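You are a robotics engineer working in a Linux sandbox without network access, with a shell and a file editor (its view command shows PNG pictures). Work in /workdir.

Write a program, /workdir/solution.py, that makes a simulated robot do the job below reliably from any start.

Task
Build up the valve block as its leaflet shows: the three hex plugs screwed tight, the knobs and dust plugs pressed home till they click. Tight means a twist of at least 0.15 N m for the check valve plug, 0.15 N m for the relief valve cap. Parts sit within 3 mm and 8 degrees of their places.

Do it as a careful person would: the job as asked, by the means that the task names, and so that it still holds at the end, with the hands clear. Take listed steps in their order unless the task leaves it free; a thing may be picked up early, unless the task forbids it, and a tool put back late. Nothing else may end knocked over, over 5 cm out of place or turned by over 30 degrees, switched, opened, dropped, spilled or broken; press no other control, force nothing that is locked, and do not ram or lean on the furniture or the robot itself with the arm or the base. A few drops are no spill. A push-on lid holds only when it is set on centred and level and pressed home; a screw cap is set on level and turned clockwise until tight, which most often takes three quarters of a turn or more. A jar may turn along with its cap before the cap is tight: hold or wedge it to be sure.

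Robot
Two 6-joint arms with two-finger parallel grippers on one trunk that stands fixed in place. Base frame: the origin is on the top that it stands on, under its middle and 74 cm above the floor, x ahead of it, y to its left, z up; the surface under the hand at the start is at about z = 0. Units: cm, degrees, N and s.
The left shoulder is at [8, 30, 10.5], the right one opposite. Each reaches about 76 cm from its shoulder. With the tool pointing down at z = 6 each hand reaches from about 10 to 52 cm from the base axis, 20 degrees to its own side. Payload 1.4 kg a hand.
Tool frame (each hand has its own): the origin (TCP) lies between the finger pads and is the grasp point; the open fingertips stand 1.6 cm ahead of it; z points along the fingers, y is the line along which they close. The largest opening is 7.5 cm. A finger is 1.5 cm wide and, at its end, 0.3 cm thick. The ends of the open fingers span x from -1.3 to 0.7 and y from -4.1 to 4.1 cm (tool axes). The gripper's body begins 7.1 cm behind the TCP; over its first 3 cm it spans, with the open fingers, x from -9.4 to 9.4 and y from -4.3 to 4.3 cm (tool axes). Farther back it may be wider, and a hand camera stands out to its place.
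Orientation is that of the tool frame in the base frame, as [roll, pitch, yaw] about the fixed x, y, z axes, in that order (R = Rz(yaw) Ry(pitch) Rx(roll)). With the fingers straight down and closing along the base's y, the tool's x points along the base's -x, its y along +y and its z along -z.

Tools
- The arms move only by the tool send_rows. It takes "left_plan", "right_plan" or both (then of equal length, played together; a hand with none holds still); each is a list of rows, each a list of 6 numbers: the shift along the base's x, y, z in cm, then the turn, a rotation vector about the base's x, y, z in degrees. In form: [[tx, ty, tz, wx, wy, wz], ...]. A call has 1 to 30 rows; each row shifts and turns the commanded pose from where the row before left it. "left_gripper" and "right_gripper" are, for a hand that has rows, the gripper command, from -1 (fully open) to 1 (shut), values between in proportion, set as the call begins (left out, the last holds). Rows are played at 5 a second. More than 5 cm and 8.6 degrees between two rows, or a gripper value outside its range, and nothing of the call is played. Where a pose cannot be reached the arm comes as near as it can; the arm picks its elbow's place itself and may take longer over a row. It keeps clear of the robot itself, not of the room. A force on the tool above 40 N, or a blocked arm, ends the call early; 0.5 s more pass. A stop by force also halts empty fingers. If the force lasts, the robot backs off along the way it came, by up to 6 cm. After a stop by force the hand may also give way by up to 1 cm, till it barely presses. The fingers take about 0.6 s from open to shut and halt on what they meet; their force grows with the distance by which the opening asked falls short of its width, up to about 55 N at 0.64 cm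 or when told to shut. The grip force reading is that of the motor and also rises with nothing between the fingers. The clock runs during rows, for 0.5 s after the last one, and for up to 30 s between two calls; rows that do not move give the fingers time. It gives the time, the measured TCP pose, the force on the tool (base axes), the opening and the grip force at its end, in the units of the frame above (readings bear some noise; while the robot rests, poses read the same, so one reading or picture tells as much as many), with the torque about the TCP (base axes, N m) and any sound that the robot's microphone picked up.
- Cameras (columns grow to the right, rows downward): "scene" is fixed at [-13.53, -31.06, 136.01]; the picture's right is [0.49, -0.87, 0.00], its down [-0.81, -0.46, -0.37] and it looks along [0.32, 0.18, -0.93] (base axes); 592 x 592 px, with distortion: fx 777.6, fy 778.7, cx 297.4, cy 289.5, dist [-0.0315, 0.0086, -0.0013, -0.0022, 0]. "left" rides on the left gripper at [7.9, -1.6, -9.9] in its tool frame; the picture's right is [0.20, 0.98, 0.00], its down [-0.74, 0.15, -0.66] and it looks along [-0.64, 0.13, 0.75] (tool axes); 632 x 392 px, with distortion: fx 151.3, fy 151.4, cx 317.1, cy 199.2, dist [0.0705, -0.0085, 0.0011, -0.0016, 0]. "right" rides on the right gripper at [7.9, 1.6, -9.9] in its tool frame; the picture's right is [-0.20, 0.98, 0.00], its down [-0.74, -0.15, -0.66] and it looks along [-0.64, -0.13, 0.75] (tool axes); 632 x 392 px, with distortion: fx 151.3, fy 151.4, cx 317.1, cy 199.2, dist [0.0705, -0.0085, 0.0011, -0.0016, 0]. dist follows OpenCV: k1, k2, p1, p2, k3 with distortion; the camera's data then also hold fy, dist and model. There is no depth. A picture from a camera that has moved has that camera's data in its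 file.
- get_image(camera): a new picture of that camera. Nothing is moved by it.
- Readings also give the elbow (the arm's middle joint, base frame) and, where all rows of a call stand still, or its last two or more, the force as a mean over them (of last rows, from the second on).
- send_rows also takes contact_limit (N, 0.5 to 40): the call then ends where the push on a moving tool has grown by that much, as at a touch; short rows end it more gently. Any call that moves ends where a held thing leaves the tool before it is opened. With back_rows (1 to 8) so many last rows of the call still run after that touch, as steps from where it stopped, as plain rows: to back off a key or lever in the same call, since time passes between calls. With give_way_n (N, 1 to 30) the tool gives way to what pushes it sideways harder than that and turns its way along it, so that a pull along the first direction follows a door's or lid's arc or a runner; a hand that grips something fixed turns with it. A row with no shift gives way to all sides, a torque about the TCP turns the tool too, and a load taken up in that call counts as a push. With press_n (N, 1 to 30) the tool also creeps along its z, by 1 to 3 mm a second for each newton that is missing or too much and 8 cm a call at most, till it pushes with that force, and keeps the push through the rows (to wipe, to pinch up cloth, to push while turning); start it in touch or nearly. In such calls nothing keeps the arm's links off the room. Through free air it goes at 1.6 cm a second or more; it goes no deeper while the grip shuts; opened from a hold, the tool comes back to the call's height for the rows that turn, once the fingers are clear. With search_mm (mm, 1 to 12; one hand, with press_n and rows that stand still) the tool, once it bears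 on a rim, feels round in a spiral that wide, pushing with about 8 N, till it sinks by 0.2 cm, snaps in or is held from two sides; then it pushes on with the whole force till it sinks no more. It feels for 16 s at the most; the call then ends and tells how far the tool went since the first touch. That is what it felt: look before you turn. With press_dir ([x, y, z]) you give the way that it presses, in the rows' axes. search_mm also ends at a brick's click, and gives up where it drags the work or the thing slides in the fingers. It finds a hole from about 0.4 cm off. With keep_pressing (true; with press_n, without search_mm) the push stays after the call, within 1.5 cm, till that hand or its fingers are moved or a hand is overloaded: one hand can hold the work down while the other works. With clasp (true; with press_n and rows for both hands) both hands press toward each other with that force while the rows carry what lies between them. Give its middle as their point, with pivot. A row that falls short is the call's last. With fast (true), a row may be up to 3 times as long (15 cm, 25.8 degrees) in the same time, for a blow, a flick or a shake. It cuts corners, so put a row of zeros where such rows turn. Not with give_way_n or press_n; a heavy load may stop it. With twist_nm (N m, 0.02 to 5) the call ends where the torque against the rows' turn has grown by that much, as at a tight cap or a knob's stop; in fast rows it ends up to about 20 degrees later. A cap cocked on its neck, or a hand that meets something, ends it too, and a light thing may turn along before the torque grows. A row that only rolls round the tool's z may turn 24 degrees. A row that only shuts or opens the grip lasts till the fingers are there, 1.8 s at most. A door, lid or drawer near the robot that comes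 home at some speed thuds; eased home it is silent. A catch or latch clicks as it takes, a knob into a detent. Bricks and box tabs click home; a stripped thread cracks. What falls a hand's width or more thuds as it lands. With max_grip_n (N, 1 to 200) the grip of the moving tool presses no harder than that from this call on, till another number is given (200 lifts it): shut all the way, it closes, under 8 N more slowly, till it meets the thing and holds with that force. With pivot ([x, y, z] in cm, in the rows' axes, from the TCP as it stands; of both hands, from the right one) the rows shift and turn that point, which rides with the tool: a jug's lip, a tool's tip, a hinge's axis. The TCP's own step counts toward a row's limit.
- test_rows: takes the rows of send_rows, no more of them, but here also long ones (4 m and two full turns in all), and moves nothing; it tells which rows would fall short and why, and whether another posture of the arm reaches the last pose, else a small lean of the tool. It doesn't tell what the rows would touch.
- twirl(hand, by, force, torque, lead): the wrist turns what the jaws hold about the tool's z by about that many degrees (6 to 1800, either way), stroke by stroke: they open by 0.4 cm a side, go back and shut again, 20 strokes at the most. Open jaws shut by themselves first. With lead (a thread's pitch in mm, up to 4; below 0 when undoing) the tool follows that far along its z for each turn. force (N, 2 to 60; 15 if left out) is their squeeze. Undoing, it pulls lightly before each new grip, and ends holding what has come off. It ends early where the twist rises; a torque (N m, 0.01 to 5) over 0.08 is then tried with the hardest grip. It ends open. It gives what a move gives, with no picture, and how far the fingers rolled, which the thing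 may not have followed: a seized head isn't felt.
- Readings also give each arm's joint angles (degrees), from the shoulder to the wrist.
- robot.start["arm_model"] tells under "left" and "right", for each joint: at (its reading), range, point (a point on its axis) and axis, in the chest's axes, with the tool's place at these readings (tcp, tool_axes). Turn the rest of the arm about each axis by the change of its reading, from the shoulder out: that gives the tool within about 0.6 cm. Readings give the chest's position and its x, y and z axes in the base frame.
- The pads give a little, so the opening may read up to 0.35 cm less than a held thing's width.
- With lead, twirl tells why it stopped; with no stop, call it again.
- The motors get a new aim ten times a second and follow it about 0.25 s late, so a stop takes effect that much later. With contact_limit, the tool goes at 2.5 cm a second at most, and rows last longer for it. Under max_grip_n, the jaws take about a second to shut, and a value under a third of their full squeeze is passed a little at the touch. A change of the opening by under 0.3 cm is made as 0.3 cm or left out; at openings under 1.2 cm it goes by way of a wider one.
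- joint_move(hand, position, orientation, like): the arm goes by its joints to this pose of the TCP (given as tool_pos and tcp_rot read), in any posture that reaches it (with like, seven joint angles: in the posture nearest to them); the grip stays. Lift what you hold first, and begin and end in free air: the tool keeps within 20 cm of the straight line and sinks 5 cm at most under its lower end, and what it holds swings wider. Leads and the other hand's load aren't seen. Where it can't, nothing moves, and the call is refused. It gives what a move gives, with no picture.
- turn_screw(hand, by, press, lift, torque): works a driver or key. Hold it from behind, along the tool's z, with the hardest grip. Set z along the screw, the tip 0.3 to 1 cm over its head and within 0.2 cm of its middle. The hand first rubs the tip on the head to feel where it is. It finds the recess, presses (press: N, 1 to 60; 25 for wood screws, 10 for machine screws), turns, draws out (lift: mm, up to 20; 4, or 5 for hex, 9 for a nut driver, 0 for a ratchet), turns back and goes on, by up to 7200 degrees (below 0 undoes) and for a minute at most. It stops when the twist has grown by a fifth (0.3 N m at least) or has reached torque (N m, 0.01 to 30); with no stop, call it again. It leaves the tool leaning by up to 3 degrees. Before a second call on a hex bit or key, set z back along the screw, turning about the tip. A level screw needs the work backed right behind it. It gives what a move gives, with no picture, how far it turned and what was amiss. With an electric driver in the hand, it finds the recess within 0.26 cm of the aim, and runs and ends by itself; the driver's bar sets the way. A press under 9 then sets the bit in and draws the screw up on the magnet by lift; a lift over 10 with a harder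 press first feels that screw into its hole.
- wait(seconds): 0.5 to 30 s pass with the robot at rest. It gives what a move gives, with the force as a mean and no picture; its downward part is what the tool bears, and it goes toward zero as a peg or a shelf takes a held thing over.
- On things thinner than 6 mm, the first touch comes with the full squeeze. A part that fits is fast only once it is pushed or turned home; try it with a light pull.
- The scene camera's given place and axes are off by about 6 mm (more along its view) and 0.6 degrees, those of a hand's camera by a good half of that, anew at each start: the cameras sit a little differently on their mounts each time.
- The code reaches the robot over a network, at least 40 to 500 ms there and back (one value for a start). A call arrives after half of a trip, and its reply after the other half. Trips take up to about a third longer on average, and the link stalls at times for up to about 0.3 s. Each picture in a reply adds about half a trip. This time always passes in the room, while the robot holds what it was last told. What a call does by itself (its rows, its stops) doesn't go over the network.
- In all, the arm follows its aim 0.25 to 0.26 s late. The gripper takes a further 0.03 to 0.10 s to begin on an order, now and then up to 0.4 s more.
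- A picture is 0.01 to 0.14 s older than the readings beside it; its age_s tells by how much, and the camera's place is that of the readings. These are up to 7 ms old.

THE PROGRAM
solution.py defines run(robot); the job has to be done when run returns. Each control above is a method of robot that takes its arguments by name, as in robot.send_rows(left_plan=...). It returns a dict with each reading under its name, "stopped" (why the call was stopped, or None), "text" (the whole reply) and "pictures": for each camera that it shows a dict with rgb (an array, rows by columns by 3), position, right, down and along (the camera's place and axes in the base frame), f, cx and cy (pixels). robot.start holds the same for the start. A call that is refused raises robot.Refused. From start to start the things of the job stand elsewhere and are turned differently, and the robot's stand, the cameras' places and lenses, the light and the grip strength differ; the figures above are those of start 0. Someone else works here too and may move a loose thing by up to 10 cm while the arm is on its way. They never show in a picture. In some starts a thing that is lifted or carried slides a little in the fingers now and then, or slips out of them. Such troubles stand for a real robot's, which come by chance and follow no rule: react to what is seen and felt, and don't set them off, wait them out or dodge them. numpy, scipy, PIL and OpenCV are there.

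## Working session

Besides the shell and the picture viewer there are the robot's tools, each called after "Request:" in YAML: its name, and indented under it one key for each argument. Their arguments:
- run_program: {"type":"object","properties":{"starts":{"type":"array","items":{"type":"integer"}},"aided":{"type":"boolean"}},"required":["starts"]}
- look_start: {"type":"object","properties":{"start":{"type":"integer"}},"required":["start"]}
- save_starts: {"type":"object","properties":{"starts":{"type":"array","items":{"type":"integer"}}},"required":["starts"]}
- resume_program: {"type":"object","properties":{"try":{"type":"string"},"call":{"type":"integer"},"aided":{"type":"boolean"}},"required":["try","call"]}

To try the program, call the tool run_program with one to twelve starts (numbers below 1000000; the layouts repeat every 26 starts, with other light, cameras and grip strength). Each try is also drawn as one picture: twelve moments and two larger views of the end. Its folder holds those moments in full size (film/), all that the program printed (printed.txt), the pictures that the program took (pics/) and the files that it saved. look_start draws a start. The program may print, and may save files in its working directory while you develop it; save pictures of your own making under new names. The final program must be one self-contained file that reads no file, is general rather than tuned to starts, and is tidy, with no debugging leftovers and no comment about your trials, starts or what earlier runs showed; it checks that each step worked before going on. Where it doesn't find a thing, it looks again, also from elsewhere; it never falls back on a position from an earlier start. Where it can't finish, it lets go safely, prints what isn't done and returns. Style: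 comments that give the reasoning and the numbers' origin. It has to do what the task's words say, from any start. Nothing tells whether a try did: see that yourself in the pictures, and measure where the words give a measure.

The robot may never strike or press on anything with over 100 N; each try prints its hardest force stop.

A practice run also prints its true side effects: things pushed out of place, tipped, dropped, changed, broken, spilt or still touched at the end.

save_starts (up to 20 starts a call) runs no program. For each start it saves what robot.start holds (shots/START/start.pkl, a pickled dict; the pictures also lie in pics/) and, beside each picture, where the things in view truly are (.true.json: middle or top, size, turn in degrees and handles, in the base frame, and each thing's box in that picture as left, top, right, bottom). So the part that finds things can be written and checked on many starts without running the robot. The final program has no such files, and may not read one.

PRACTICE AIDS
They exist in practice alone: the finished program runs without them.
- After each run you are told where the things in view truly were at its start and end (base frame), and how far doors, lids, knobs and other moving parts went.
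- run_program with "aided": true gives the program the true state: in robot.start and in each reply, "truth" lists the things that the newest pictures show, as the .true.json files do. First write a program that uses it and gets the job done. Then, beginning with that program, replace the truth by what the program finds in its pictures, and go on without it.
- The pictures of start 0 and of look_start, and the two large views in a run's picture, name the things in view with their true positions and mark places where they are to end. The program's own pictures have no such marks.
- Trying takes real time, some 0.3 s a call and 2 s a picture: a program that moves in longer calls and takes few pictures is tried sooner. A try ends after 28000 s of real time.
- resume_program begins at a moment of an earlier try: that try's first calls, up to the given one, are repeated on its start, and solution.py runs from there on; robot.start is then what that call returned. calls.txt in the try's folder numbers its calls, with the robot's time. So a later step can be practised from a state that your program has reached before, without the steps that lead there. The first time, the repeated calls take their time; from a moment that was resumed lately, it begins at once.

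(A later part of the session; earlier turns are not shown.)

```bash
cd /workdir && cat src/70_handle.py
```

```text
# ---------------------------------------------------------------------------------------------
# Taking parts, standing them up and handing them on
# ---------------------------------------------------------------------------------------------

BITE = 0.45  # the fingertips end this far past the point at which they pinch
GIVE = 0.05  # by this much a light touch reads too deep
TILTS = np.array([0, 12, -12, 24, -24, 34, -34, 43])  # beyond these the hand meets the bench
HEADINGS = np.arange(0, 360, 10)

# left: the part's tilt after the hand has done what it can to right it; risk: the share of the
# cost that is due to tight gaps and earlier failures; direct: it can go straight to its seat.
Grip = namedtuple("Grip", "arm point axes joints opening left risk cost axis askew direct")


def tips_beyond(axes, way, width=0.0):
    """How far the fingertips' corners reach that way, from the point at which they pinch."""
    corners = axes @ np.array([[x, 0, BITE + 0.15] for x in (FRONT, FINGER[0, 1])]).T
    return (way @ corners).max(-1) + np.abs(axes[..., 1] @ way) * width / 2


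def ring_grips(ring):
    """An O-ring would fold if squeezed across, so it is taken by its cord.

    On its peg, the hand is rolled to bring one finger under its outside.
    """
    rolls = (25, -25) if ring.perched else (0,)
    axes = np.array([aimed(HEADINGS, tilt, roll) for tilt in (0, 14, -14, 26) for roll in rolls])
    side = np.resize([-1, 1], len(axes))[:, None, None]
    cord = ring.centre + (ring.kind.radius - 0.5) * side * unit(axes[..., 1] * [1, 1, 0])
    return cord - (TIP - 0.1) * axes[..., 2], axes, ring.kind.width


def square_grips(part, floor):
    """Tool points, axes and the part's width, as [style, heading], with the pads square to it.

    In one style the part sits alike in the hand.
    """
    kind, headings, width = part.kind, HEADINGS, part.kind.width
    if kind in RINGS:
        return ring_grips(part)
    if abs(part.axis[2]) < 0.99 and kind is not KNOB:
        headings = np.degrees(np.arctan2(part.axis[1], part.axis[0])) + np.array([0, 180])
    if part.axis[2] < 0.99:
        width = 2 * kind.radius
    axes = aimed(headings, TILTS[:, None])
    heights = np.full(axes.shape[:2], kind.waist)
    if kind.hem:
        heights = np.where(axes[..., 2] @ part.axis < 0.1, np.minimum(
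            kind.hem + tips_beyond(axes, -part.axis), kind.length + 0.1), kind.length / 2)
    pinch = part.at(heights)
    pinch[..., 2] = np.maximum(pinch[..., 2], floor + 0.15 + tips_beyond(axes, -UP))
    return pinch - (TIP - BITE) * axes[..., 2], axes, width


def askew_grips(part, floor, axes, aside):
    """Tool points and openings for any axes, and whether the pads get far enough round the part.

    It may lie that far off to one side; then one finger rakes it to the middle.
    """
    kind, rise = part.kind, np.outer(axes[..., 1] @ part.axis, UP)
    near, far = kind.depth(rise), kind.depth(-rise)
    height = kind.waist if part.axis[2] > 0.99 else kind.length / 2
    pinch = part.at(height) + axes[..., 1] * (
        aside + (far - near) / 2 - (height - kind.length / 2) * rise[:, 2])[:, None]
    openings = near + far + 2 * np.abs(aside) + 0.7
    lift = np.maximum(floor + 0.15 + tips_beyond(axes, -UP, openings + 0.3) - pinch[:, 2], 0)
    sound = (lift < 0.45) & (openings <= WIDE) & (openings * np.abs(axes[:, 2, 1]) < 1.8)
    return pinch + np.outer(lift, UP) - (TIP - BITE) * axes[..., 2], openings, sound


def gripped(part, point, axes):
    """A part in the tool frame, once the pads have pushed it to the middle and square to them."""
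    held, kind = part.seen_from(point, axes), part.kind
    if kind is KNOB:
        held.centre[1] -= held.at(kind.waist)[1]
    elif kind not in RINGS:
        held.centre[1], held.axis = 0, -UP if kind is BALL else unit(held.axis * [1, 0, 1])
    return held


def awkward(joints):
    """A cost that prefers postures with the wrist near the middle of its range."""
    return np.abs(joints[..., 5]) / 100 + np.abs(joints[..., 4] - 90) / 60


class Handler(Bench):
    """Finds a part and ends up holding it upright in a hand that can bring it to its seat."""

    def __init__(self, robot):
        super().__init__(robot)
        self.finder = Finder(self.room)
        self.failures = []  # the grips that did not work

    # -- planning

    def usable(self, arm, points, axes, opening, skip=(), rise=2.5, margin=3.0):
        """Joint angles at tool poses and straight above them, and the least gap on the way."""
        gaps, joints = np.full(len(points), -9.0), np.zeros((len(points), 2, 6))
        good = (axes[:, 2, 2] < -0.5) & (norm((points - arm.base)[:, :2]) < 62)
        if good.any():
            low, reached = arm.solve(points[good], axes[good], margin=margin)
            joints[good, 0] = low
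            good[good] = reached
        if good.any():
            high, reached = arm.solve(points[good] + rise * UP, axes[good], joints[good, 0], margin)
            joints[good, 1] = high
            good[good] = reached
        if good.any():
            way = np.concatenate([joints[good], joints[good].mean(1, keepdims=True)], 1)
            opening = np.broadcast_to(opening, good.shape)[good, None]
            gaps[good] = self.room.clearance(arm, way, opening, skip=skip).min(1)
        return joints, gaps

    @staticmethod
    def first_reachable(arm, joints, order, sink=0.6):
        """The first of these pairs of postures that the robot lets the arm take."""
        return next((i for i in order[:25] if arm.can_reach(joints[i, ::-1], sink=sink)), None)

    def put_poses(self, arm, held, seat, margin=3.0):
        """Tool axes and postures that hold a part over its seat, spun about it, best first."""
        tool = np.array([0.0, 1.0, 0.0])
        tool = unit(tool - (tool @ held.axis) * held.axis)
        axes = turn(np.outer(HEADINGS, UP)) @ np.array([np.cross(tool, held.axis), tool, held.axis])
        points = seat.point(seat.aim) - axes @ held.at(0)
        # The gaps are judged with the fingertips just clear of the block.
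        lowest = (points[:, None] + fingertips(held.kind.width) @ transposed(axes))[..., 2].min()
        lift = max(TOP + 0.2 - lowest, 0)
        joints, gaps = self.usable(arm, points + lift * UP, axes, held.kind.width + 0.6, (),
                                   max(seat.rim, 0) + 2.0 - seat.aim - lift, margin)
        cost = awkward(joints[:, 0]) + norm(joints[:, 1] - arm.joints) / 400
        cost -= np.minimum(gaps, 0.5)
        order = [i for i in cost.argsort() if gaps[i] > 0]
        return axes[order], joints[order]

    def plan_grip(self, part, seat, like=None):
        """The best way to take a part: straight to its seat, or else on to a free place.

        With like, the hand is there already and keeps near that grip.
        """
        ways = [(0.0, partial(self.plain_grips, 1.3)), (0.7, partial(self.plain_grips, 0.7))]
        if part.kind not in RINGS and not (part.perched and part.centre[2] > 2):
            ways.append((2.0, self.cornered_grips))
        options = []
        for cost, way in ways:
            grips = [grip._replace(cost=grip.cost + cost)
                     for arm in ([like.arm] if like else self.able)
                     for grip in way(arm, part, seat, like)]
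            grips.sort(key=lambda grip: grip.cost)
            options += grips[:12]
            if grips and grips[0].risk < 1.2:
                break
        options.sort(key=lambda grip: grip.cost)
        for slack, grip in product((0.6, 0.25), options):
            if grip.arm.can_reach(grip.joints[::-1], slack, slack):
                part.axis = grip.axis
                return grip
        raise Trouble(f"there is no way to take the {part.kind.name}")

    def destined(self, grip, part, seat, fits, style=0):
        """A grip with the note whether it leads straight to the seat; fits caches that by style."""
        if style not in fits:
            held = gripped(part, grip.point, grip.axes)
            fits[style] = len(self.put_poses(grip.arm, held, seat, 4.5)[1]) > 1
        # A spool that is put down has to lie, and is hard to get upright again.
        detour = 0 if fits[style] else 30 if part.kind is SPOOL else 4
        return grip._replace(direct=fits[style], cost=grip.cost + detour)

    def plain_grips(self, room, arm, part, seat, like):
        """Yields clear grips with the pads square to the part, and open by that much beyond it."""
        kind, upright = part.kind, part.axis[2] > 0.99
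        # What has lodged in a bore leans by an unknown angle, so it is stood on the bench first.
        ready = (upright or kind is SPOOL) and not (part.perched and kind in MOUTHS)
        for axis in [part.axis] + [-part.axis] * (kind.reversible and not upright):
            part.axis = axis
            points, axes, width = square_grips(part, max(part.foot, self.room.level(part.centre)))
            styles = np.indices(points.shape[:2])[0]
            fits = {} if ready else dict.fromkeys(styles[:, 0], False)
            keep = norm(turn_of(axes @ like.axes.T)) < 11 if like else styles >= 0
            openings = np.full(keep.sum(), width + room)
            for i, grip in self.rate(arm, part, points[keep], axes[keep], openings)[0].items():
                yield self.destined(grip, part, seat, fits, styles[keep][i])

    def cornered_grips(self, arm, part, seat, like):
        """Yields unlike grips for a part in a tight spot, only to get it out of there.

        The gaps are too narrow for a grid to hit, so the best of random grips are varied on.
        """
        random, found = self.room.random, []
        axes = aimed(*random.uniform([0, -38, -30], [360, 46, 30], (1500, 3)).T)
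        if like:
            axes = turn(random.normal(0, 2, (200, 3))) @ like.axes
        aside = random.uniform(-2.5, 2.5, len(axes)) * random.integers(2, size=len(axes))
        floor = max(part.foot, self.room.level(part.centre))
        for spread in (1.5, 1) if like else (7, 5, 3, 2, 2):
            points, openings, sound = askew_grips(part, floor, axes, aside)
            axes, aside = axes[sound], aside[sound]
            grips, gaps = self.rate(arm, part, points[sound], axes, openings[sound], True)
            costs = 100 - gaps
            for i, grip in grips.items():
                costs[i] = grip.cost + abs(aside[i]) / 2
                found.append(grip._replace(cost=costs[i]))
            if gaps.max(initial=-9) < -3:
                break
            best = costs.argsort()[:40].repeat(8)
            noise = random.normal(0, spread, (len(best), 4))
            axes, aside = turn(noise[:, :3]) @ axes[best], aside[best] + noise[:, 3] / 15
        fits = {} if part.kind is BALL else {0: False}
        while found:
            best = min(found, key=lambda grip: grip.cost)
            yield self.destined(best, part, seat, fits)
            found = [grip for grip in found if np.abs(grip.joints - best.joints).max() > 5]

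    def rate(self, arm, part, points, axes, openings, askew=False):
        """The grips that keep clear of everything else, by their numbers, and all their gaps."""
        joints, gaps = self.usable(arm, points, axes, openings, [part])
        least = 0.01 if part.kind in RINGS else 0.1
        for share in (0.67, 0.33) * askew:  # nothing else may lie between the fingers
            if (clear := gaps > least).any():
                gaps[clear] = np.minimum(gaps[clear], self.room.clearance(
                    arm, joints[clear, 0], share * openings[clear], skip=[part]))
        clear = np.flatnonzero(gaps > least)
        if not len(clear):
            return {}, gaps
        points, axes, joints, openings = points[clear], axes[clear], joints[clear], openings[clear]
        # Where the bench itself is the nearest thing, the gap to the others is what counts.
        higher = self.usable(arm, points + 0.6 * UP, axes, openings, [part])[1]
        risks = (2 * np.maximum(0.6 - gaps[clear], 0) + 1.5 * (1 - higher.clip(0, 1))
                 + np.maximum(1.5 - arm.own_gap(joints[:, 0]), 0))
        for failed in self.failures:
            risks += 2.0 * ((norm(points - failed.point) < 1.5)
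                            & (norm(turn_of(axes @ failed.axes.T)) < 25))
        eyes = points + 2.5 * UP + axes @ arm.nominal_eye
        blind = self.room.behind_block(eyes, part.centre, 0.6) & (part.foot < TOP - 1)
        left = tilt_of(apply(aimed(0, np.arange(-39, 46, 3)), (part.axis @ axes)[:, None])).min(1)
        costs = (risks + tilt_of(-axes[..., 2]) / 15 + awkward(joints[:, 0]) + 1.5 * blind
                 + norm(part.centre - arm.base) / 30 + (part.axis[2] < 0.99) * left / 4)
        return {i: Grip(arm, *row, part.axis, askew, False) for i, *row
                in zip(clear, points, axes, joints, openings, left, risks, costs)}, gaps

    def free_places(self, giver, seat):
        """Places on the bench with room all round, best for the hand nearest to the seat."""
        x, y = np.meshgrid(np.arange(15, 45, 2.0), np.arange(-42, 43, 2.0) + self.block.origin[1])
        places = np.c_[x.ravel(), y.ravel(), np.zeros(x.size)]
        room = np.min([box_distance(places + UP, *box) - 2 * (box[2][2] > 5)
                       for box in self.room.boxes()]
                      + [rod_distance(places + UP, *rod) for rod in self.room.rods()], axis=0)
        taker = min(self.able, key=lambda arm: norm(arm.base - seat.point(0)))
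        cost = -np.minimum(room, 6) + norm(places - giver.pose()[0]) / 20
        for arm in (giver, taker):
            cost += np.maximum(np.abs(norm(places - arm.base) - 29) - 6, 0) * 0.6
        return places[[i for i in cost.argsort() if room[i] > 2.5]]

    # -- doing

    def touch(self, grip):
        """Feels for the bench or the tray near a grip. Gives how much higher the hand really is.

        Away from the block the arm's height is off by up to 1 cm. The fingers go down on either
        side of the part if there is room, or else on a free spot near it.
        """
        arm, opening, options = grip.arm, min(grip.opening + 0.8, WIDE), []
        shifts = np.vstack([np.zeros(3)] + [radius * circle(12) for radius in (3.5, 5, 7, 10)])
        lean = np.degrees(np.cross(grip.axes[:, 2], -UP))
        for share in (0, 0.5):
            axes = turn(share * lean) @ grip.axes
            tips = fingertips(opening) @ axes.T
            points = grip.point + TIP * (grip.axes - axes)[:, 2] + shifts
            levels = self.room.level(points[:, None, None] + tips[:, None] + 0.8 * circle(6))
            floors = levels.max((1, 2))
            points[:, 2] = floors + 0.7 - tips[:, 2].min()
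            joints, gaps = self.usable(arm, points, np.tile(axes, (len(points), 1, 1)), opening)
            good = (gaps > 0.5) & (levels.min((1, 2)) == floors) & np.isin(floors, (0, TRAY_TOP))
            cost = norm(shifts) + 6 * share + 3 * np.maximum(2 - arm.own_gap(joints[:, 0]), 0)
            cost += self.room.random.uniform(0, 5 * (len(self.failures) > 1), len(cost))
            options += [(cost[i], share or norm(shifts[i]), floors[i], joints[i])
                        for i in np.flatnonzero(good)]
        options.sort(key=lambda option: option[0])
        i = self.first_reachable(arm, np.array([option[3] for option in options]),
                                 range(len(options)), 2.0)
        if i is None:
            return 0.0
        _, detour, floor, joints = options[i]
        if detour:
            self.travel(arm, joints[1], opening, rest=1)
        arm.slide(*arm.pose(joints[0]), speed=6.0, opening=opening, free=False)
        felt = arm.feel(0.45, 2.0, firm=True)
        point, axes = felt or arm.pose()
        error = floor - GIVE - (point + fingertips(arm.width) @ axes.T)[:, 2].min()
        if not felt or abs(error) > 1.3:
            raise Trouble("the fingers did not find the bench")
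        arm.correct(error * UP)
        if detour:
            arm.rise(3.0)
            self.travel(arm, grip.joints[1], grip.opening, rest=1)
        return error

    def take(self, grip, part, view):
        """From above the part that a view has shown: down, shut, and up again with it."""
        arm, kind, planned = grip.arm, part.kind, part.centre
        ring = kind in RINGS
        if part.centre[2] < TOP - 1:
            ray = part.centre - view.eye  # seen from higher up, a part lies farther off
            part.centre = part.centre - self.touch(grip) * (view.arm is arm) * ray * [1, 1, 0] / ray[2]
        arm.slide(grip.point + part.centre - planned + 1.4 * UP, grip.axes, speed=6.0, rest=3,
                  opening=grip.opening)
        view = self.snap(arm)
        found = self.finder.locate([view], part, 0.8)
        if found.seen:
            part.centre = found.centre
        elif found.views and kind is not SPOOL:
            raise Trouble(f"the {kind.name} is no longer there")
        point = grip.point + part.centre - planned
        stop = point + 0.5 * ring * UP  # the last bit presses on the O-ring's peg
        if arm.slide(stop, grip.axes, speed=4.0, rest=3):
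            arm.settle(stop, grip.axes, 0.08, height=0.13)
        if norm(arm.miss(stop, grip.axes, TIP * UP)[0]) > 0.45:
            raise Trouble(f"something keeps the fingers from the {kind.name}")
        if ring:
            arm.slide(point, grip.axes, speed=2.0, rest=3, free=False)
        held = gripped(part, *arm.pose())
        arm.shut(kind.squeeze)
        # The pads give by about 0.1 cm; a hexagon may be held by its corners.
        least, most = (0.25, 0.85) if ring else (kind.width - 0.4, 1.1 * kind.width + 0.1)
        if part.axis[2] < 0.99 or grip.askew:
            least, most = 0.6 * kind.width, min(grip.opening - 0.2, 2 * kind.radius + kind.length)
        if not least < arm.width < most:
            width = arm.width
            arm.let_go(grip.opening)
            self.finder.blanks.append(part.centre)
            raise Trouble(f"the fingers shut to {width} cm, which is no {kind.name}")
        arm.load, arm.held_width = held, arm.width
        arm.slide(point + 2.3 * UP, grip.axes, speed=5.0, rest=3, free=False)
        self.finder.forget(part)
        if part.perched:
            self.finder.emptied.append(part.centre)
            self.room.pegs += [(part.centre - 0.5 * UP, UP, 1.3, 0.9)] * ring
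        if kind not in (BALL, SPOOL):  # these mirror the fingers, and show where they are not
            arm.load = self.finder.in_hand(arm, self.snap(arm))
        arm.correct(-arm.local)

    def release(self, arm, opening=None, rise=2.5):
        arm.let_go(opening or arm.width + 0.7)
        arm.rise(rise)
        arm.correct(-arm.local)

    def rest_poses(self, arm, seat, tilt):
        """Tool poses that put the held part down at that tilt, with their costs.

        From 22 degrees a part rights itself. A knob that is not upright would roll back, so it
        is rested in one of the block's ports, which holds it at any tilt.
        """
        held, kind = arm.load, arm.load.kind
        axes = aimed(0, np.arange(-46, 50, 3.0))
        if kind in RINGS:
            side = unit(np.cross(held.axis, [1, 0, 0]))
            axes = np.array([[np.cross(side, held.axis), side, held.axis]])
        miss = np.abs(tilt_of(axes @ held.axis) - tilt)
        keep = miss < (22 if tilt == 0 else miss.min() + 15 if kind is KNOB else 5)
        axes = (turn(np.outer(HEADINGS[::2], UP))[:, None] @ axes[keep]).reshape(-1, 3, 3)
        miss = np.tile(miss[keep], len(HEADINGS[::2]))
        if kind is KNOB and tilt:  # a ball of 1.4 cm in a hole of 1.03 cm
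            places = np.array([place for place in self.block.point(list(PORTS.values()))
                               if all(norm(part.centre - place) > 3 for part in self.room.parts)])
            points = places[:, None] + 0.97 * UP - axes @ held.at(kind.waist)
        else:
            places = self.free_places(arm, seat)[:48:4]
            drop = np.maximum(kind.depth(axes @ held.axis) - (axes @ held.centre)[:, 2],
                              -(fingertips(arm.width + 0.7) @ transposed(axes))[..., 2].min(1))
            points = places[:, None] - (axes @ held.centre) * [1, 1, 0] + np.outer(drop + 0.03, UP)
        cost = np.maximum(miss, 2) / 3 + np.arange(len(places))[:, None] / 4
        return points.reshape(-1, 3), np.tile(axes, (len(places), 1, 1)), cost.ravel()

    def plan_rest(self, arm, seat):
        """Where to put the held part: upright, or else so that the next grip gets it further."""
        held, kind = arm.load, arm.load.kind
        for tilt in (0, 1) if kind is KNOB else kind.rests:
            points, axes, cost = self.rest_poses(arm, seat, tilt)
            if not len(points):
                continue
            joints, gaps = self.usable(arm, points + 0.1 * UP, axes, arm.width + 1.2)
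            cost += awkward(joints[:, 0]) - np.minimum(arm.own_gap(joints[:, 0]), 3)
            cost += self.room.random.uniform(0, 2 if tilt else 0, len(cost))
            options = []
            for i in [i for i in cost.argsort() if gaps[i] > 0][:12]:
                part = held.posed(points[i], axes[i])
                if tilt == 0:
                    part = Part(kind, np.r_[part.centre[:2], kind.length / 2])
                try:
                    left = self.plan_grip(part, seat).left if tilt else 0
                except Trouble:
                    left = 180
                if arm.can_reach(joints[i, ::-1]):
                    options.append((left, points[i], axes[i], joints[i, 1], part))
                    if left < max(18, tilt_of(part.axis) - 72):
                        break
            if options:
                return min(options, key=lambda option: option[0])[1:]
        raise Trouble(f"there is no place for the {kind.name}")

    def set_down(self, arm, seat):
        """Puts the held part on a free place, as upright as the hand can tilt it."""
        point, axes, above, part = self.plan_rest(arm, seat)
        part.perched = part.centre[2] > TOP
        self.travel(arm, above)
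        if part.perched:
            self.align(arm, part.centre)
        arm.slide(point + 0.6 * UP, axes, speed=5.0, rest=3)
        if part.perched:
            arm.settle(point + 0.6 * UP, axes, 0.12)
        arm.feel(0.35, 2.0)
        arm.follow([arm.joints], free=False)  # takes the weight off it
        part.gain = part.match = 2.0
        self.finder.finds.append({part.kind: part})
        self.release(arm, arm.width + 1.2)
        self.finder.share_out()
        return part

    def take_stock(self, views=()):
        """Looks all over the bench for the furniture and for the loose parts."""
        views = [*views, *self.survey(views=views)]
        find_furniture(self.room, views)
        self.finder.finds = [find for find in self.finder.finds
                             if best_of(find).kind is KNOB or not best_of(find).perched]
        self.finder.share_out()
        self.finder.look_in_trays(views, True)
        self.finder.discover(views)
        return views

    def search(self, kind, near=None):
        """Looks round a place, then all over the bench, till a missing part of that kind shows."""
        finder, missing = self.finder, self.finder.missing(kind, kind.sure)
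        if not finder.missing(kind):
            return
        for radius in () if near is None else (13, 26):
            for view in self.survey(near, radius):
                finder.look_in_trays([view], False)
                finder.discover([view])
                if finder.missing(kind, kind.sure) < missing:
                    return
        views = self.take_stock()
        if finder.missing(kind, kind.sure) >= missing:
            finder.discover(views, [TOP], [kind])  # last, as the block's holes and marks mislead

    def confirm(self, part, arm):
        """A fresh view of a part, if possible from where the hand is, and the part as it shows."""
        view = self.snap(arm)
        if not self.finder.shows(view, part):
            view = self.look_at(part)
        return view, self.finder.recheck(part, [view]) if self.finder.shows(view, part) else part

    def examine(self, part, views=()):
        """Looks at a part from three sides to tell how it lies, or where it has gone."""
        views = list(views)
        while len(views) < 3:
            views.append(self.look_at(part, views))
        if self.finder.recheck(part, views) is None:
            self.finder.discover(views)

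    def fetch(self, seat):
        """Gives the arm that holds the seat's part, upright and within reach of the seat."""
        kind, examined, spot = seat.kind, np.full(3, np.inf), None
        missing = min(self.finder.missing(kind), self.finder.loose[kind] - 1)
        for _ in range(24):
            if self.finder.missing(kind) > missing:
                self.search(kind, spot)
                missing = self.finder.missing(kind)
            parts = [part for part in self.room.parts if part.kind is kind]
            if not parts:
                break
            # Of a pair, the left one goes to the left seat.
            part = min(parts, key=lambda part: norm(part.centre - spot) if spot is not None else (
                self.finder.blanks_at(part), -part.centre[1] * seat.bore[1]))
            spot = part.centre
            try:
                grip = self.plan_grip(part, seat)
            except Trouble:
                if norm(spot - examined) < 1.5:
                    self.finder.blanks.append(spot)
                    raise
                self.examine(part)
                examined = spot
                continue
            self.travel(grip.arm, grip.joints[1], grip.opening)
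            view, fresh = self.confirm(part, grip.arm)
            if fresh is None or fresh.kind is not kind:
                continue
            spot = fresh.centre
            if fresh.doubtful and norm(spot - examined) > 1.5:
                self.examine(fresh, [view])
                examined = spot
            elif (norm(spot - part.centre) < 1.2 and abs(fresh.axis @ part.axis) > 0.9
                  and abs(fresh.axis[2] - part.axis[2]) < 0.2):
                try:
                    grip = self.plan_grip(fresh, seat, grip)
                except Trouble:
                    continue
                if np.abs(grip.joints[1] - grip.arm.joints).max() > (1 if grip.askew else 4):
                    self.travel(grip.arm, grip.joints[1], grip.opening, rest=1)
                self.failures.append(grip)
                self.take(grip, fresh, view)
                self.failures.pop()
                if grip.direct:
                    return grip.arm
                spot, examined = self.set_down(grip.arm, seat).centre, np.full(3, np.inf)
        raise Trouble(f"no {kind.name} could be taken")
```

```bash
cd /workdir && cat src/60_look.py src/55_find.py
```

```text
# ---------------------------------------------------------------------------------------------
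# Getting about and getting one's bearings
# ---------------------------------------------------------------------------------------------


def aimed(heading, tilt=0.0, roll=0.0):
    """Tool axes: turned about the vertical, the fingertips tilted away from the hand's camera."""
    heading, tilt, roll = (np.asarray(angle, float)[..., None] for angle in (heading, tilt, roll))
    return turn(heading * UP) @ turn(tilt * [0, -1, 0]) @ turn(roll * [1, 0, 0]) @ DOWN


class Bench:
    """The two arms in their room: how they get about, and how they find out where they are."""

    def __init__(self, robot):
        self.robot = robot
        self.arms = [Arm(robot, "left"), Arm(robot, "right")]
        self.room = Room(self.arms)
        self.sightings = []
        self.views = []
        self.able = []  # the arms that are calibrated

    @property
    def block(self):
        return self.room.block

    def travel(self, arm, goal, opening=None, rest=4):
        """Takes an arm to a posture by a clear way, with the other arm folded away.

        An arm that is held up backs off the way it came, and keeps away from there.
        """
        for other in self.arms:
            if other is not arm and not other.folded and goal is not arm.home:
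                self.travel(other, other.home, rest=1)
        for _ in range(3):
            path = np.vstack([arm.joints, self.room.route(arm, goal, max(arm.width, opening or 0))])
            if arm.follow(path[1:], speed=15 if arm.load else 25, rest=rest, opening=opening):
                return
            arm.snags.append(arm.joints)
            way = np.vstack([np.linspace(*leg, 12, endpoint=False) for leg in zip(path, path[1:])])
            away = length(way, arm.joints)
            back = way[:away.argmin() + 1][::-1]
            arm.follow(back[:1 + (length(back, arm.joints) < 7).sum()], speed=10, free=False)
            if length(goal, arm.snags[-1]) < 4:
                break
        raise Trouble(f"the {arm.hand} arm did not get there")

    def view_from(self, arm, goal):
        """A picture from that posture or, if the arm cannot get there, from where it is."""
        with suppress(Trouble):
            self.travel(arm, goal, WIDE)
        return self.snap(arm)

    def snap(self, arm):
        """A hand's picture, with what its own hand and the rest of the robot hide in it."""
        return self.furnish(arm.picture())

    def furnish(self, view):
        view.hidden = hand_mask(view.arm, view.opening)
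        bulks = [[column[4 * (arm is view.arm):] for column in arm.bulk()] for arm in self.arms]
        mast = [np.outer([0, 4, 8, 12, 16, 20], UP), np.array([5.6, 5.6, 3.5, 3.5, 3.5, 3.5])]
        view.bulk = [np.concatenate(column) for column in zip(mast, *bulks)]
        return view

    def lookouts(self, arm, low, high, count=500, heights=(12, 16)):
        """Random postures in free air, with the TCP over that part of the bench."""
        random = self.room.random
        points = np.c_[random.uniform(low, high, (count, 2)), random.uniform(*heights, count)]
        outward = np.degrees(np.arctan2(*(points - arm.base).T[1::-1]))
        axes = turn(outward[:, None] * UP) @ turn(random.uniform(0, 30, (count, 1)) * [0, -1, 0])
        axes = axes @ aimed(random.uniform(-105, 105, count), 0, random.uniform(-8, 8, count))
        joints, reached = arm.solve(points, axes)
        joints = joints[reached]
        return joints[self.room.clearance(arm, joints, WIDE) > 1.5] if len(joints) else joints

    def sight(self, view, reaches=(4, 2.5, 1.5), spread=(0.15, 0.4)):
        """Fits a hand's view to the block, and learns from it. None if the block is not seen."""
        fitted, agree, share = self.block.fit(view, view.hidden, reaches, spread)
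        if agree < 60 or share < 0.5:
            return None
        self.sightings.append((view.arm, view.motors, self.block.local(fitted.eye),
                               self.block.axes.T @ fitted.axes))
        return fitted

    def fitted_view(self, view):
        """A view with its camera's pose fitted to the block, if it shows enough of that."""
        arm, hidden = view.arm, view.hidden.copy()
        for part in self.room.tall() + ([arm.load.posed(*arm.pose())] if arm.load else []):
            outline = part.points(part.kind.rings + [0, 0.15]).reshape(-1, 3)
            fill_hull(hidden, view.pixel(np.maximum(outline, [-99, -99, TOP])))
        fitted, agree, share = self.block.fit(view, hidden)
        return fitted if agree >= 40 and share > 0.4 else view

    def align(self, arm, point):
        """Corrects the arm by a look at the block, for that point near the hand."""
        view = self.snap(arm)
        fitted = self.fitted_view(view)
        arm.correct(fitted.eye + fitted.axes @ view.axes.T @ (point - view.eye) - point)
        return fitted

    def find_mount(self, arm):
        views = []
        for opening in (WIDE, 0.0, 2.8):
            arm.hold(5, opening)
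            views.append(arm.picture())
        fit_mount(arm, views)

    def calibrate_arm(self, arm):
        """Looks at the block from six unlike postures and fits the joints' offsets to that."""
        middle = self.block.origin[:2]
        postures = self.lookouts(arm, middle - [16, 22], middle + [12, 22], 900)
        hidden = hand_mask(arm, WIDE)
        worth = np.array([self.block.in_sight(view, hidden).sum()
                          / max(norm(view.eye - self.block.origin), 17) ** 2
                          for view in map(arm.view_from, postures)])
        if (worth > 0.2).sum() < 6:
            return False
        postures = postures[worth >= max(0.2, np.sort(worth)[-40:][0])]
        visited, good = [arm.joints], 0
        for _ in range(12):
            apart = np.min([norm((postures - joints) * [1, 1, 1, 1, 1, 0.4])
                            for joints in visited], axis=0)
            goal = postures[apart.argmax() if good else apart.argmin() if len(visited) == 1
                            else self.room.random.integers(len(postures))]
            visited.append(goal)
            view = self.view_from(arm, goal)
            self.views.append(view)
            if not (good and self.sight(view, (7, 5, 3, 2, 1.5), (0.5, 1.0))):
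                found = spot_block(view, hidden)
                if found is None:
                    continue
                block, fitted = found
                self.sightings.append((arm, view.motors, block.local(fitted.eye),
                                       block.axes.T @ fitted.axes))
            calibrate(self.arms, self.block, self.sightings)
            good += 1
            if good == 6:
                break
        return good >= 3

    def find_block(self):
        """The block, roughly: from the pictures at hand, or else by looking about."""
        found = spot_block(View(self.robot.start["pictures"]["scene"]))
        for attempt in range(16):
            if found:
                return found[0]
            arm = self.arms[attempt % 2]
            postures = self.lookouts(arm, [14, -40], [30, 40], 200)
            target = [26, (0, -10, 10, -25, -20, 25, 30, -35)[attempt // 2], TOP]
            hidden = hand_mask(arm, WIDE)
            probe = Block(*target[:2], 0)
            worth = [probe.in_sight(view, hidden).sum() / max(norm(view.eye - target), 24) ** 2
                     for view in map(arm.view_from, postures)]
            found = spot_block(self.view_from(arm, postures[np.argmax(worth)]), hidden)
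        raise Trouble("the block was not found")

    def bearings(self):
        for arm in self.arms:
            self.find_mount(arm)
        self.room.block = self.find_block()
        for arm in sorted(self.arms, key=lambda arm: norm(arm.base - self.block.origin)):
            if self.calibrate_arm(arm):
                self.able.append(arm)
        for view in self.views:
            view.eye, view.axes = view.arm.camera(view.motors + view.arm.offsets)
        for arm in self.able:
            arm.tint = bench_tint([view for view in self.views if view.arm is arm], self.block)
        self.views = [view for view in self.views if view.arm in self.able]
        for view in self.views:
            view.cache.clear()

    @staticmethod
    def preview(arm, joints, hidden):
        """What the hand's camera would see from a posture; only its own hand counts as in the way."""
        view = arm.view_from(joints)
        view.hidden, view.bulk = hidden, ((), ())
        return view

    def ground_seen(self, view, cells):
        """Which cells, 1 cm over what parts stand on, a view shows from near and steeply enough.

        Once the furniture is known, grey parts there would also have to stand out against it.
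        """
        way = cells - view.eye
        good = view.holds(cells, 12) & (norm(way) < 33) & (-way[:, 2] > 0.55 * norm(way))
        good &= lookup(view.hidden, view.pixel(cells)) == 0
        good &= ~self.room.behind_block(view.eye, cells, 0.2)
        for height in np.unique(cells[good, 2]) if self.room.surveyed else ():
            these = good & (cells[:, 2] == height)
            probes = cells[these, None] + np.outer([0, 1], UP)
            good[these] = ~self.room.unclear(view, probes, height - 1, grey=True).any(1)
        return good

    def survey(self, middle=None, radius=np.inf, views=()):
        """Yields new views till they and the given ones show that part of the bench."""
        x, y = np.meshgrid(np.arange(2, 58 if self.room.surveyed else 52, 1.5),
                           np.arange(-47, 43, 1.5) + self.block.origin[1])
        cells = np.c_[x.ravel(), y.ravel(), np.zeros(x.size)]
        cells[:, 2] = self.room.level(cells) + 1
        cells = cells[box_distance(cells, *self.room.body()[0]) > 0.8]
        cells = cells[cells[:, 2] < TRAY_TOP + 2]
        if middle is None:
            cells = cells[cells[:, 0] > 4]
        else:
            cells = cells[norm((cells - middle)[:, :2]) < radius]
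        for arm in self.arms:
            cells = cells[norm(cells - arm.base) > 6]
        if not len(cells):
            return
        unseen = np.ones(len(cells), bool)
        for view in views:
            unseen &= ~self.ground_seen(view, cells)
        nearest = np.array([norm(cells - arm.base) for arm in self.able]).argmin(0)
        for arm in sorted(self.able, key=lambda arm: -norm(arm.joints - arm.home)):
            own = nearest == self.able.index(arm)
            if (own & unseen).sum() < 3:
                continue
            hidden, spots = hand_mask(arm, WIDE, 8), cells[own, :2]
            postures = self.lookouts(arm, spots.min(0) - 10, spots.max(0) + 10, 800)
            sees = np.array([self.ground_seen(self.preview(arm, joints, hidden), cells)
                             for joints in postures]).reshape(-1, len(cells))
            while (gain := (sees & unseen & own).sum(1)).max(initial=0) >= 3:
                best = (gain / (norm(postures - arm.joints) + 300)).argmax()
                view = self.view_from(arm, postures[best])
                unseen &= ~(self.ground_seen(view, cells) | sees[best])
                yield view

    def look_at(self, part, unlike=()):
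        """A near view of a part from a free posture, if possible from another side than these."""
        level, grey = self.room.level(part.centre), part.kind.colour in GREYS
        probes = part.centre + np.vstack([np.zeros(3), part.kind.radius * circle(6)])
        options = []
        for arm in self.able:
            hidden = hand_mask(arm, WIDE, 6)
            for joints in self.lookouts(arm, part.centre[:2] - 14, part.centre[:2] + 14, 300,
                                        (level + 5, 14)):
                view = self.preview(arm, joints, hidden)
                way = view.eye - part.centre
                if view.holds(probes, 25).all():
                    clear = 1 - self.room.unclear(view, probes, level, grey).mean()
                    fresh = min([0.8] + [norm(unit(way) - unit(other.eye - part.centre))
                                         for other in unlike])
                    options.append((clear ** 3 * (0.3 + fresh) / max(norm(way), 15), arm, joints))
        if not options:
            raise Trouble(f"there is no view of the {part.kind.name}")
        return self.view_from(*max(options, key=lambda option: option[0])[1:])
# ---------------------------------------------------------------------------------------------
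# Finding the trays, the leaflet and the loose parts
# ---------------------------------------------------------------------------------------------

GREYS = ("steel", "black", "rubber")
SPOOL_HOLE = np.array([8.7, 0.0, 0.0])  # in a tray's frame
PEGS = [np.array([x, y, 0.0]) for x in (-8.7, 2.9) for y in (6.2, -6.2)]


def alike(first, second):
    """Whether two colours can be taken for each other."""
    return first == second or {first, second} <= set(GREYS)


def best_of(find):
    return max(find.values(), key=lambda part: part.gain)


def bench_tint(views, block):
    """The bare bench's hue in one camera's views, taken before and behind the block."""
    spots = block.point([[x, y, -TOP] for x in (-15, -13, -11, 10, 12, 14) for y in range(-14, 15, 2)])
    samples = []
    for view in views:
        pixels = view.pixel(spots[view.holds(spots)])
        samples.append(lookup(log_colours(view.rgb), pixels[lookup(view.hidden, pixels) == 0]))
    return np.median(np.vstack(samples), axis=0)[:2]


class Plan:
    """A colour map of all views, laid on a level plane and seen from above."""

    STEP = 0.4

    def __init__(self, room, views, colour, height):
        self.corner = np.array([4.0, room.block.origin[1] - 50])
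        x, y = np.meshgrid(np.arange(0, 58, self.STEP), np.arange(0, 120, self.STEP))
        points = np.stack([x + self.corner[0], y + self.corner[1], np.full(x.shape, height)], -1)
        total, self.weight = np.zeros(x.shape), np.zeros(x.shape)
        for view in views:
            way = points - view.eye
            pixels = view.pixel(points)
            seen = (view.holds(points) & (lookup(view.hidden, pixels) == 0)
                    & ~room.behind_block(view.eye, points, 0.3))
            weight = seen * (way[..., 2] * 400 / norm(way) ** 3) ** 2
            total += weight * lookup(colour_map(view, colour), pixels)
            self.weight += weight
        self.values = total / (self.weight + 1e-9)

    def best_fit(self, points, signs, low, high, headings):
        """The place and heading at which the map is high at some points and low at the others."""
        signed = np.where(self.weight > 0.003, self.values - 0.5, 0).astype(np.float32)
        first, last = ((np.array(end) - self.corner) / self.STEP for end in (low, high))
        best = (-np.inf,)
        for heading in headings:
            cells = np.round((points @ turn([0, 0, heading]).T)[:, :2] / self.STEP).astype(int)
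            half = np.abs(cells).max(0)
< truncated lines 303-374 >
... each kind it may be.
    """

    def __init__(self, room):
        self.room = room
        self.finds = []
        self.loose = {kind: kind.count for kind in KINDS}
        self.blanks = []  # spots at which the fingers have got nothing
        self.emptied = []  # spots from which a perched part has been taken

    def blanks_at(self, part):
        return sum(norm(part.centre - spot) < 1.5 for spot in self.blanks)

    def share_out(self):
        """Gives the kinds that are still loose to the finds that they fit best."""
        slots = [kind for kind, count in self.loose.items() for _ in range(count)]
        worth = np.array([[find[kind].gain * find[kind].match if kind in find else 0
                           for kind in slots] for find in self.finds], float)
        worth = worth.reshape(len(self.finds), len(slots))
        for row, find in zip(worth, self.finds):
            row *= 0.5 ** self.blanks_at(best_of(find))
        self.room.parts = [self.finds[i][slots[j]] for i, j
                           in zip(*linear_sum_assignment(worth, maximize=True)) if worth[i, j] > 0]

    def patches(self, views, centre, level, colour, half, most=3, skip=None):
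        """Cuts of the views that show a place best, with what cannot be told there blanked."""
        grey = colour in GREYS and level < TOP - 0.5
        probes = centre + np.vstack([np.zeros(3), 0.7 * circle(6)])
        worth = []
        for view in views:
            way = centre - view.eye
            if norm(way) < 40 and view.holds(centre, 3):
                clear = 1 - self.room.unclear(view, probes, level, grey).mean()
                if clear > 0.5:
                    worth.append((clear / norm(way), view))
        patches = []
        for _, view in sorted(worth, key=lambda pair: -pair[0])[:most]:
            patch = Patch(view, centre, half, 0.12)
            coarse = self.room.unclear(view, patch.points[::2, ::2], level, grey)
            patch.known *= 1 - cv2.resize(coarse.astype(np.float32), patch.known.shape)
            for part in self.room.parts + self.room.tall():
                way = part.centre - view.eye
                near = norm(np.cross(unit(way), patch.ray)) * patch.range < half + part.kind.length
                if part is not skip and near and (alike(part.kind.colour, colour)
                                                  or norm(way) < patch.range):
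                    patch.hide(part)
            patches.append(patch)
        return patches

    def identify(self, views, spot, level, kinds, skip=None):
        """For each of these kinds that may lie at a spot, the pose that fits the views best."""
        half = max(np.hypot(kind.length / 2, kind.radius) for kind in kinds) + 0.6
        patches = self.patches(views, np.r_[spot[:2], level + 1.1], level, kinds[0].colour, half,
                               skip=skip)
        find, shifts = {}, square(1.0, 0.1)
        # Parts mostly stand upright, so in far views any other pose has to fit clearly better.
        handicap = 0.98 if sum(patch.range < 21 for patch in patches) > 2 else 0.93

        def ranked(kind, axes, patches):
            parts = [best_place(patches, Part(kind, np.r_[spot[:2], level + kind.depth(axis)], axis),
                                shifts) for axis in axes]
            return sorted(parts, key=lambda part: -part.gain * (part.axis[2] > 0.99 or handicap))

        for kind in kinds if patches else ():
            likely = [part.axis for part in ranked(kind, kind.resting_axes(), patches[:2])[:6]]
            part, *rivals = ranked(kind, likely + [UP] * (0 in kind.rests), patches)
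            if abs(part.axis[2]) < 0.99:
                part = ranked(kind, turn(np.outer(range(-15, 16, 5), UP)) @ part.axis, patches)[0]
            part.doubtful = any(rival.gain > 0.87 * part.gain for rival in rivals
                                if abs(rival.axis[2] - part.axis[2]) > 0.1)
            if self.room.bears(part):
                find[kind] = part
        best = max([part.gain for part in find.values()], default=0)
        return {kind: part for kind, part in find.items()
                if part.gain > 0.6 * best and part.match > 0.2}

    def locate(self, views, part, reach=1.0, most=3):
        """A part whose height and axis are known, at the level shift that fits the views best."""
        half = np.hypot(part.kind.length / 2, part.kind.radius) + 0.3
        patches = self.patches(views, part.centre, self.room.level(part.centre), part.kind.colour,
                               half, most, part)
        if not patches:
            return Part(part.kind, part.centre, part.axis)
        return best_place(patches, part, square(reach, reach / 15))

    def shows(self, view, part):
        """Whether nothing keeps a view from showing a part that lies there."""
        return bool(self.patches([view], part.centre, self.room.level(part.centre),
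                                 part.kind.colour, 0.0, skip=part))

    def missing(self, kind, match=0.0):
        """How many loose parts of a kind have not been found, with a match above that."""
        return self.loose[kind] - sum(part.kind is kind and part.match > match
                                      for part in self.room.parts)

    def forget(self, part):
        self.finds = [find for find in self.finds if part not in find.values()]
        self.share_out()

    def find_hole(self, knob, views):
        """Tips a knob to where a view shows its hole, the only mark on it; tells if one does.

        The hole is darker than the flat round it by over 0.65, other spots by 0.35 at most.
        """
        level, options = self.room.level(knob.centre), [(0.48, None)]
        aside = square(0.9, 0.05)[:, :2]
        aside = aside[norm(aside) < 0.92]
        for patch in self.patches(views, knob.centre, level, "black", 2.0, 4, knob):
            middle = best_place([patch], knob, square(0.8, 0.1)).at(KNOB.waist)
            light = log_colours(patch.cut(patch.view.rgb))[..., 2]
            ways = aside @ patch.plane - np.sqrt(1 - norm(aside) ** 2)[:, None] * patch.ray
            first = unit(np.cross(ways, patch.plane[0]))
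            spokes = circle(8)[:, :2] @ np.stack([first, np.cross(ways, first)], 1)
            hole, flat = (sample(light, patch.project(middle + KNOB.waist * ways[:, None] + radius
                                                      * spokes)) for radius in (0.2, 0.68))
            depth = np.sort(flat, 1)[:, :3].mean(1) - hole.mean(1)
            if patch.range < 28:
                options.append((depth.max(), -ways[depth.argmax()]))
        axis = max(options, key=lambda option: option[0])[1]
        if axis is not None:
            knob.tip(axis)
            if not knob.perched:
                knob.centre[2], knob.perched = level + KNOB.depth(axis), True
        return axis is not None

    def recheck(self, part, views):
        """What fresh views make of a known part: the part anew, or None where it is gone.

        It is placed as the first view shows it. One view alone can only put it in doubt.
        """
        old = next(find for find in self.finds if part in find.values())
        level, known = part.foot if part.views else self.room.level(part.centre), views + part.views
        if part.perched:
            found = self.locate(views, part)
            found.perched = True
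            find = {part.kind: found} if found.seen else {}
        else:
            kinds = [kind for kind in self.wanted() if alike(kind.colour, part.kind.colour)]
            kinds = list(dict.fromkeys([part.kind] + kinds))
            find = self.identify(views, part.centre, level, kinds, part)
            if find and norm((best_of(find).centre - part.centre)[:2]) < 0.8 and part.views:
                find = self.identify(known, part.centre, level, kinds, part)
            else:
                known = views
        # A spool mirrors its tray so well that only the fingers can tell that it is gone.
        hidden = part.kind is SPOOL and part.perched and self.blanks_at(part) < 2
        if not find and (len(views) == 1 or hidden):
            part.doubtful = True
            return part
        self.finds = [other for other in self.finds if other is not old] + [find] * bool(find)
        self.share_out()
        for fresh in find.values():
            if fresh in self.room.parts:
                if fresh.kind is KNOB:
                    fresh.doubtful = not self.find_hole(fresh, known)
                found = self.locate(views[:1], fresh, 0.6)
                fresh.centre = found.centre if found.seen else fresh.centre
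                return fresh
        return None

    def in_hand(self, arm, view, reach=0.7):
        """The held part as the hand's own camera shows it; the pads leave it little freedom."""
        held, kind = arm.load, arm.load.kind
        patch = Patch(arm.in_tool(view), held.centre, np.hypot(kind.length / 2, kind.radius), 0.08)
        patch.known *= 1 - patch.cut(np.float32(hand_mask(arm, arm.width, 1)))
        level = np.linalg.inv(arm.pose()[1])
        shifts = square(reach, 0.03)
        if kind not in RINGS:  # between the pads it cannot be off to the side
            shifts = np.outer(np.arange(-reach, reach + 0.01, 0.02), level @ unit(np.cross(
                arm.pose()[1][:, 1], UP)))
        else:
            shifts = shifts @ level.T
        return best_place([patch], held, shifts)

    def sticks_out(self, view, kind, bore, radius):
        """Whether a part's colour shows round a bore's opening, and not only down in it."""
        for patch in self.patches([view], bore, TOP, kind.colour, 1.5):
            rim = bore + (radius + 0.05) * circle(20)
            outside = patch.known * (1 - patch.shrunk(patch.paint(patch.canvas(), rim, 100)))
            return (patch.cut(colour_map(view, kind.colour)) * outside > 0.55).sum() > 9
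        return False

    def seeds(self, view, levels):
        """Spots (colour, place, level) at which the view shows something of a part's size."""
        # Grey parts would merge with the block and the leaflet where they show next to them.
        rays = view.ray(np.stack(np.meshgrid(*(np.arange(0.5, size, 2) for size in view.size)), -1))
        boxes = self.room.leaflets + self.room.body() * (TOP not in levels)
        grey = np.any([meets_box(view.eye, rays, np.inf, middle, axes, half + 0.25)
                       for middle, axes, half in boxes], axis=0)
        grey = cv2.resize(np.uint8(grey), view.size, interpolation=cv2.INTER_NEAREST)
        for colour in ("red", "blue", "green", "yellow", "black", "steel"):
            mask = np.uint8((colour_map(view, colour) > 0.55)
                            & (view.hidden + grey * (colour in GREYS) == 0))
            _, _, stats, centres = cv2.connectedComponentsWithStats(mask)
            for area, pixel in zip(stats[1:, cv2.CC_STAT_AREA], centres[1:]):
                if not 8 <= area < 4000:
                    continue
                rays = view.ray(pixel + np.array([[0, 0], [1, 0], [0, 1]]))
                solid = norm(np.cross(rays[1] - rays[0], rays[2] - rays[0]))
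                for level in levels:
                    spot = view.ground(pixel, level + 1.1)
                    size = area * solid * norm(spot - view.eye) ** 2
                    if (0.35 < size < 18 and norm(spot - view.eye) < 36 and spot[0] > -2
                            and level in self.room.level(spot + 1.3 * circle(6))
                            and not self.off_limits(spot)
                            and not self.room.unclear(view, spot[None], level, colour in GREYS)[0]):
                        yield colour, spot, level

    def off_limits(self, spot):
        return any(box_distance(spot * [1, 1, 0], *box) < 0
                   for box in self.room.kit[:1] + self.room.leaflets)

    def explained(self, view, colour, spot):
        """Whether a sure find of that colour lies on the view's ray through a spot."""
        ray = unit(spot - view.eye)
        known = [part for part in map(best_of, self.finds) if part.match > part.kind.sure]
        for part in known + self.room.fitted:
            aside = norm(np.cross(part.balls()[:, :3] - view.eye, ray)).min()
            if alike(part.kind.colour, colour) and aside < part.kind.radius + 0.2:
                return True
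        return False

    def wanted(self):
        """The kinds that may lie about. Spools and O-rings leave their trays only by accident."""
        return [kind for kind in KINDS if self.loose[kind] > sum(
            part.kind is kind and part.perched and not self.blanks_at(part)
            for part in self.room.parts)]

    def discover(self, views, levels=(0.0, FOOT_HALF[2], TRAY_TOP), wanted=None):
        """Adds the things that the views show and the list does not hold yet."""
        wanted, tried = wanted or self.wanted(), []
        for view in views:
            for colour, spot, level in self.seeds(view, levels):
                kinds = [kind for kind in wanted if alike(kind.colour, colour)]
                if kinds and not self.explained(view, colour, spot) and not any(
                        norm(spot - entry[2]) < 0.7 and alike(colour, entry[1]) for entry in tried):
                    tried.append((view, colour, spot, self.identify(views, spot, level, kinds)))
        tried = [entry for entry in tried if entry[3]]
        tried.sort(key=lambda entry: -best_of(entry[3]).gain * best_of(entry[3]).match)
        for view, colour, spot, find in tried:
            if not self.explained(view, colour, spot):
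                near = [other for other in self.finds if best_of(find).clashes(best_of(other))]
                if near:  # another reading of what lies there
                    near[0].update({**find, **near[0]})
                else:
                    self.finds.append(find)
        self.share_out()

    def look_in_trays(self, views, thorough):
        """Spools stand in a hole of their tray, and O-rings hang on its pegs.

        After a thorough look, a spool counts as there even unseen: it is too tall to overlook.
        """
        places = [(SPOOL, SPOOL_HOLE, 0.6)] + [(kind, peg, 2.6) for peg in PEGS for kind in RINGS]
        for (middle, axes, _), (kind, place, foot) in product(self.room.trays, places):
            part = Part(kind, middle + axes @ place + (foot + kind.length / 2) * UP)
            if any(norm(part.centre - spot) < 1.5 for spot in self.emptied + [
                    find[kind].centre for find in self.finds if kind in find]):
                continue
            found = self.locate(views, part, 0.8) if kind in self.wanted() else part
            if found.match > max(kind.least, 0.15):
                part = found
            elif kind is SPOOL and thorough:
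                part.gain = part.match = 0.15
            if part.match:
                part.perched = True
                self.finds.append({kind: part})
        self.share_out()
```

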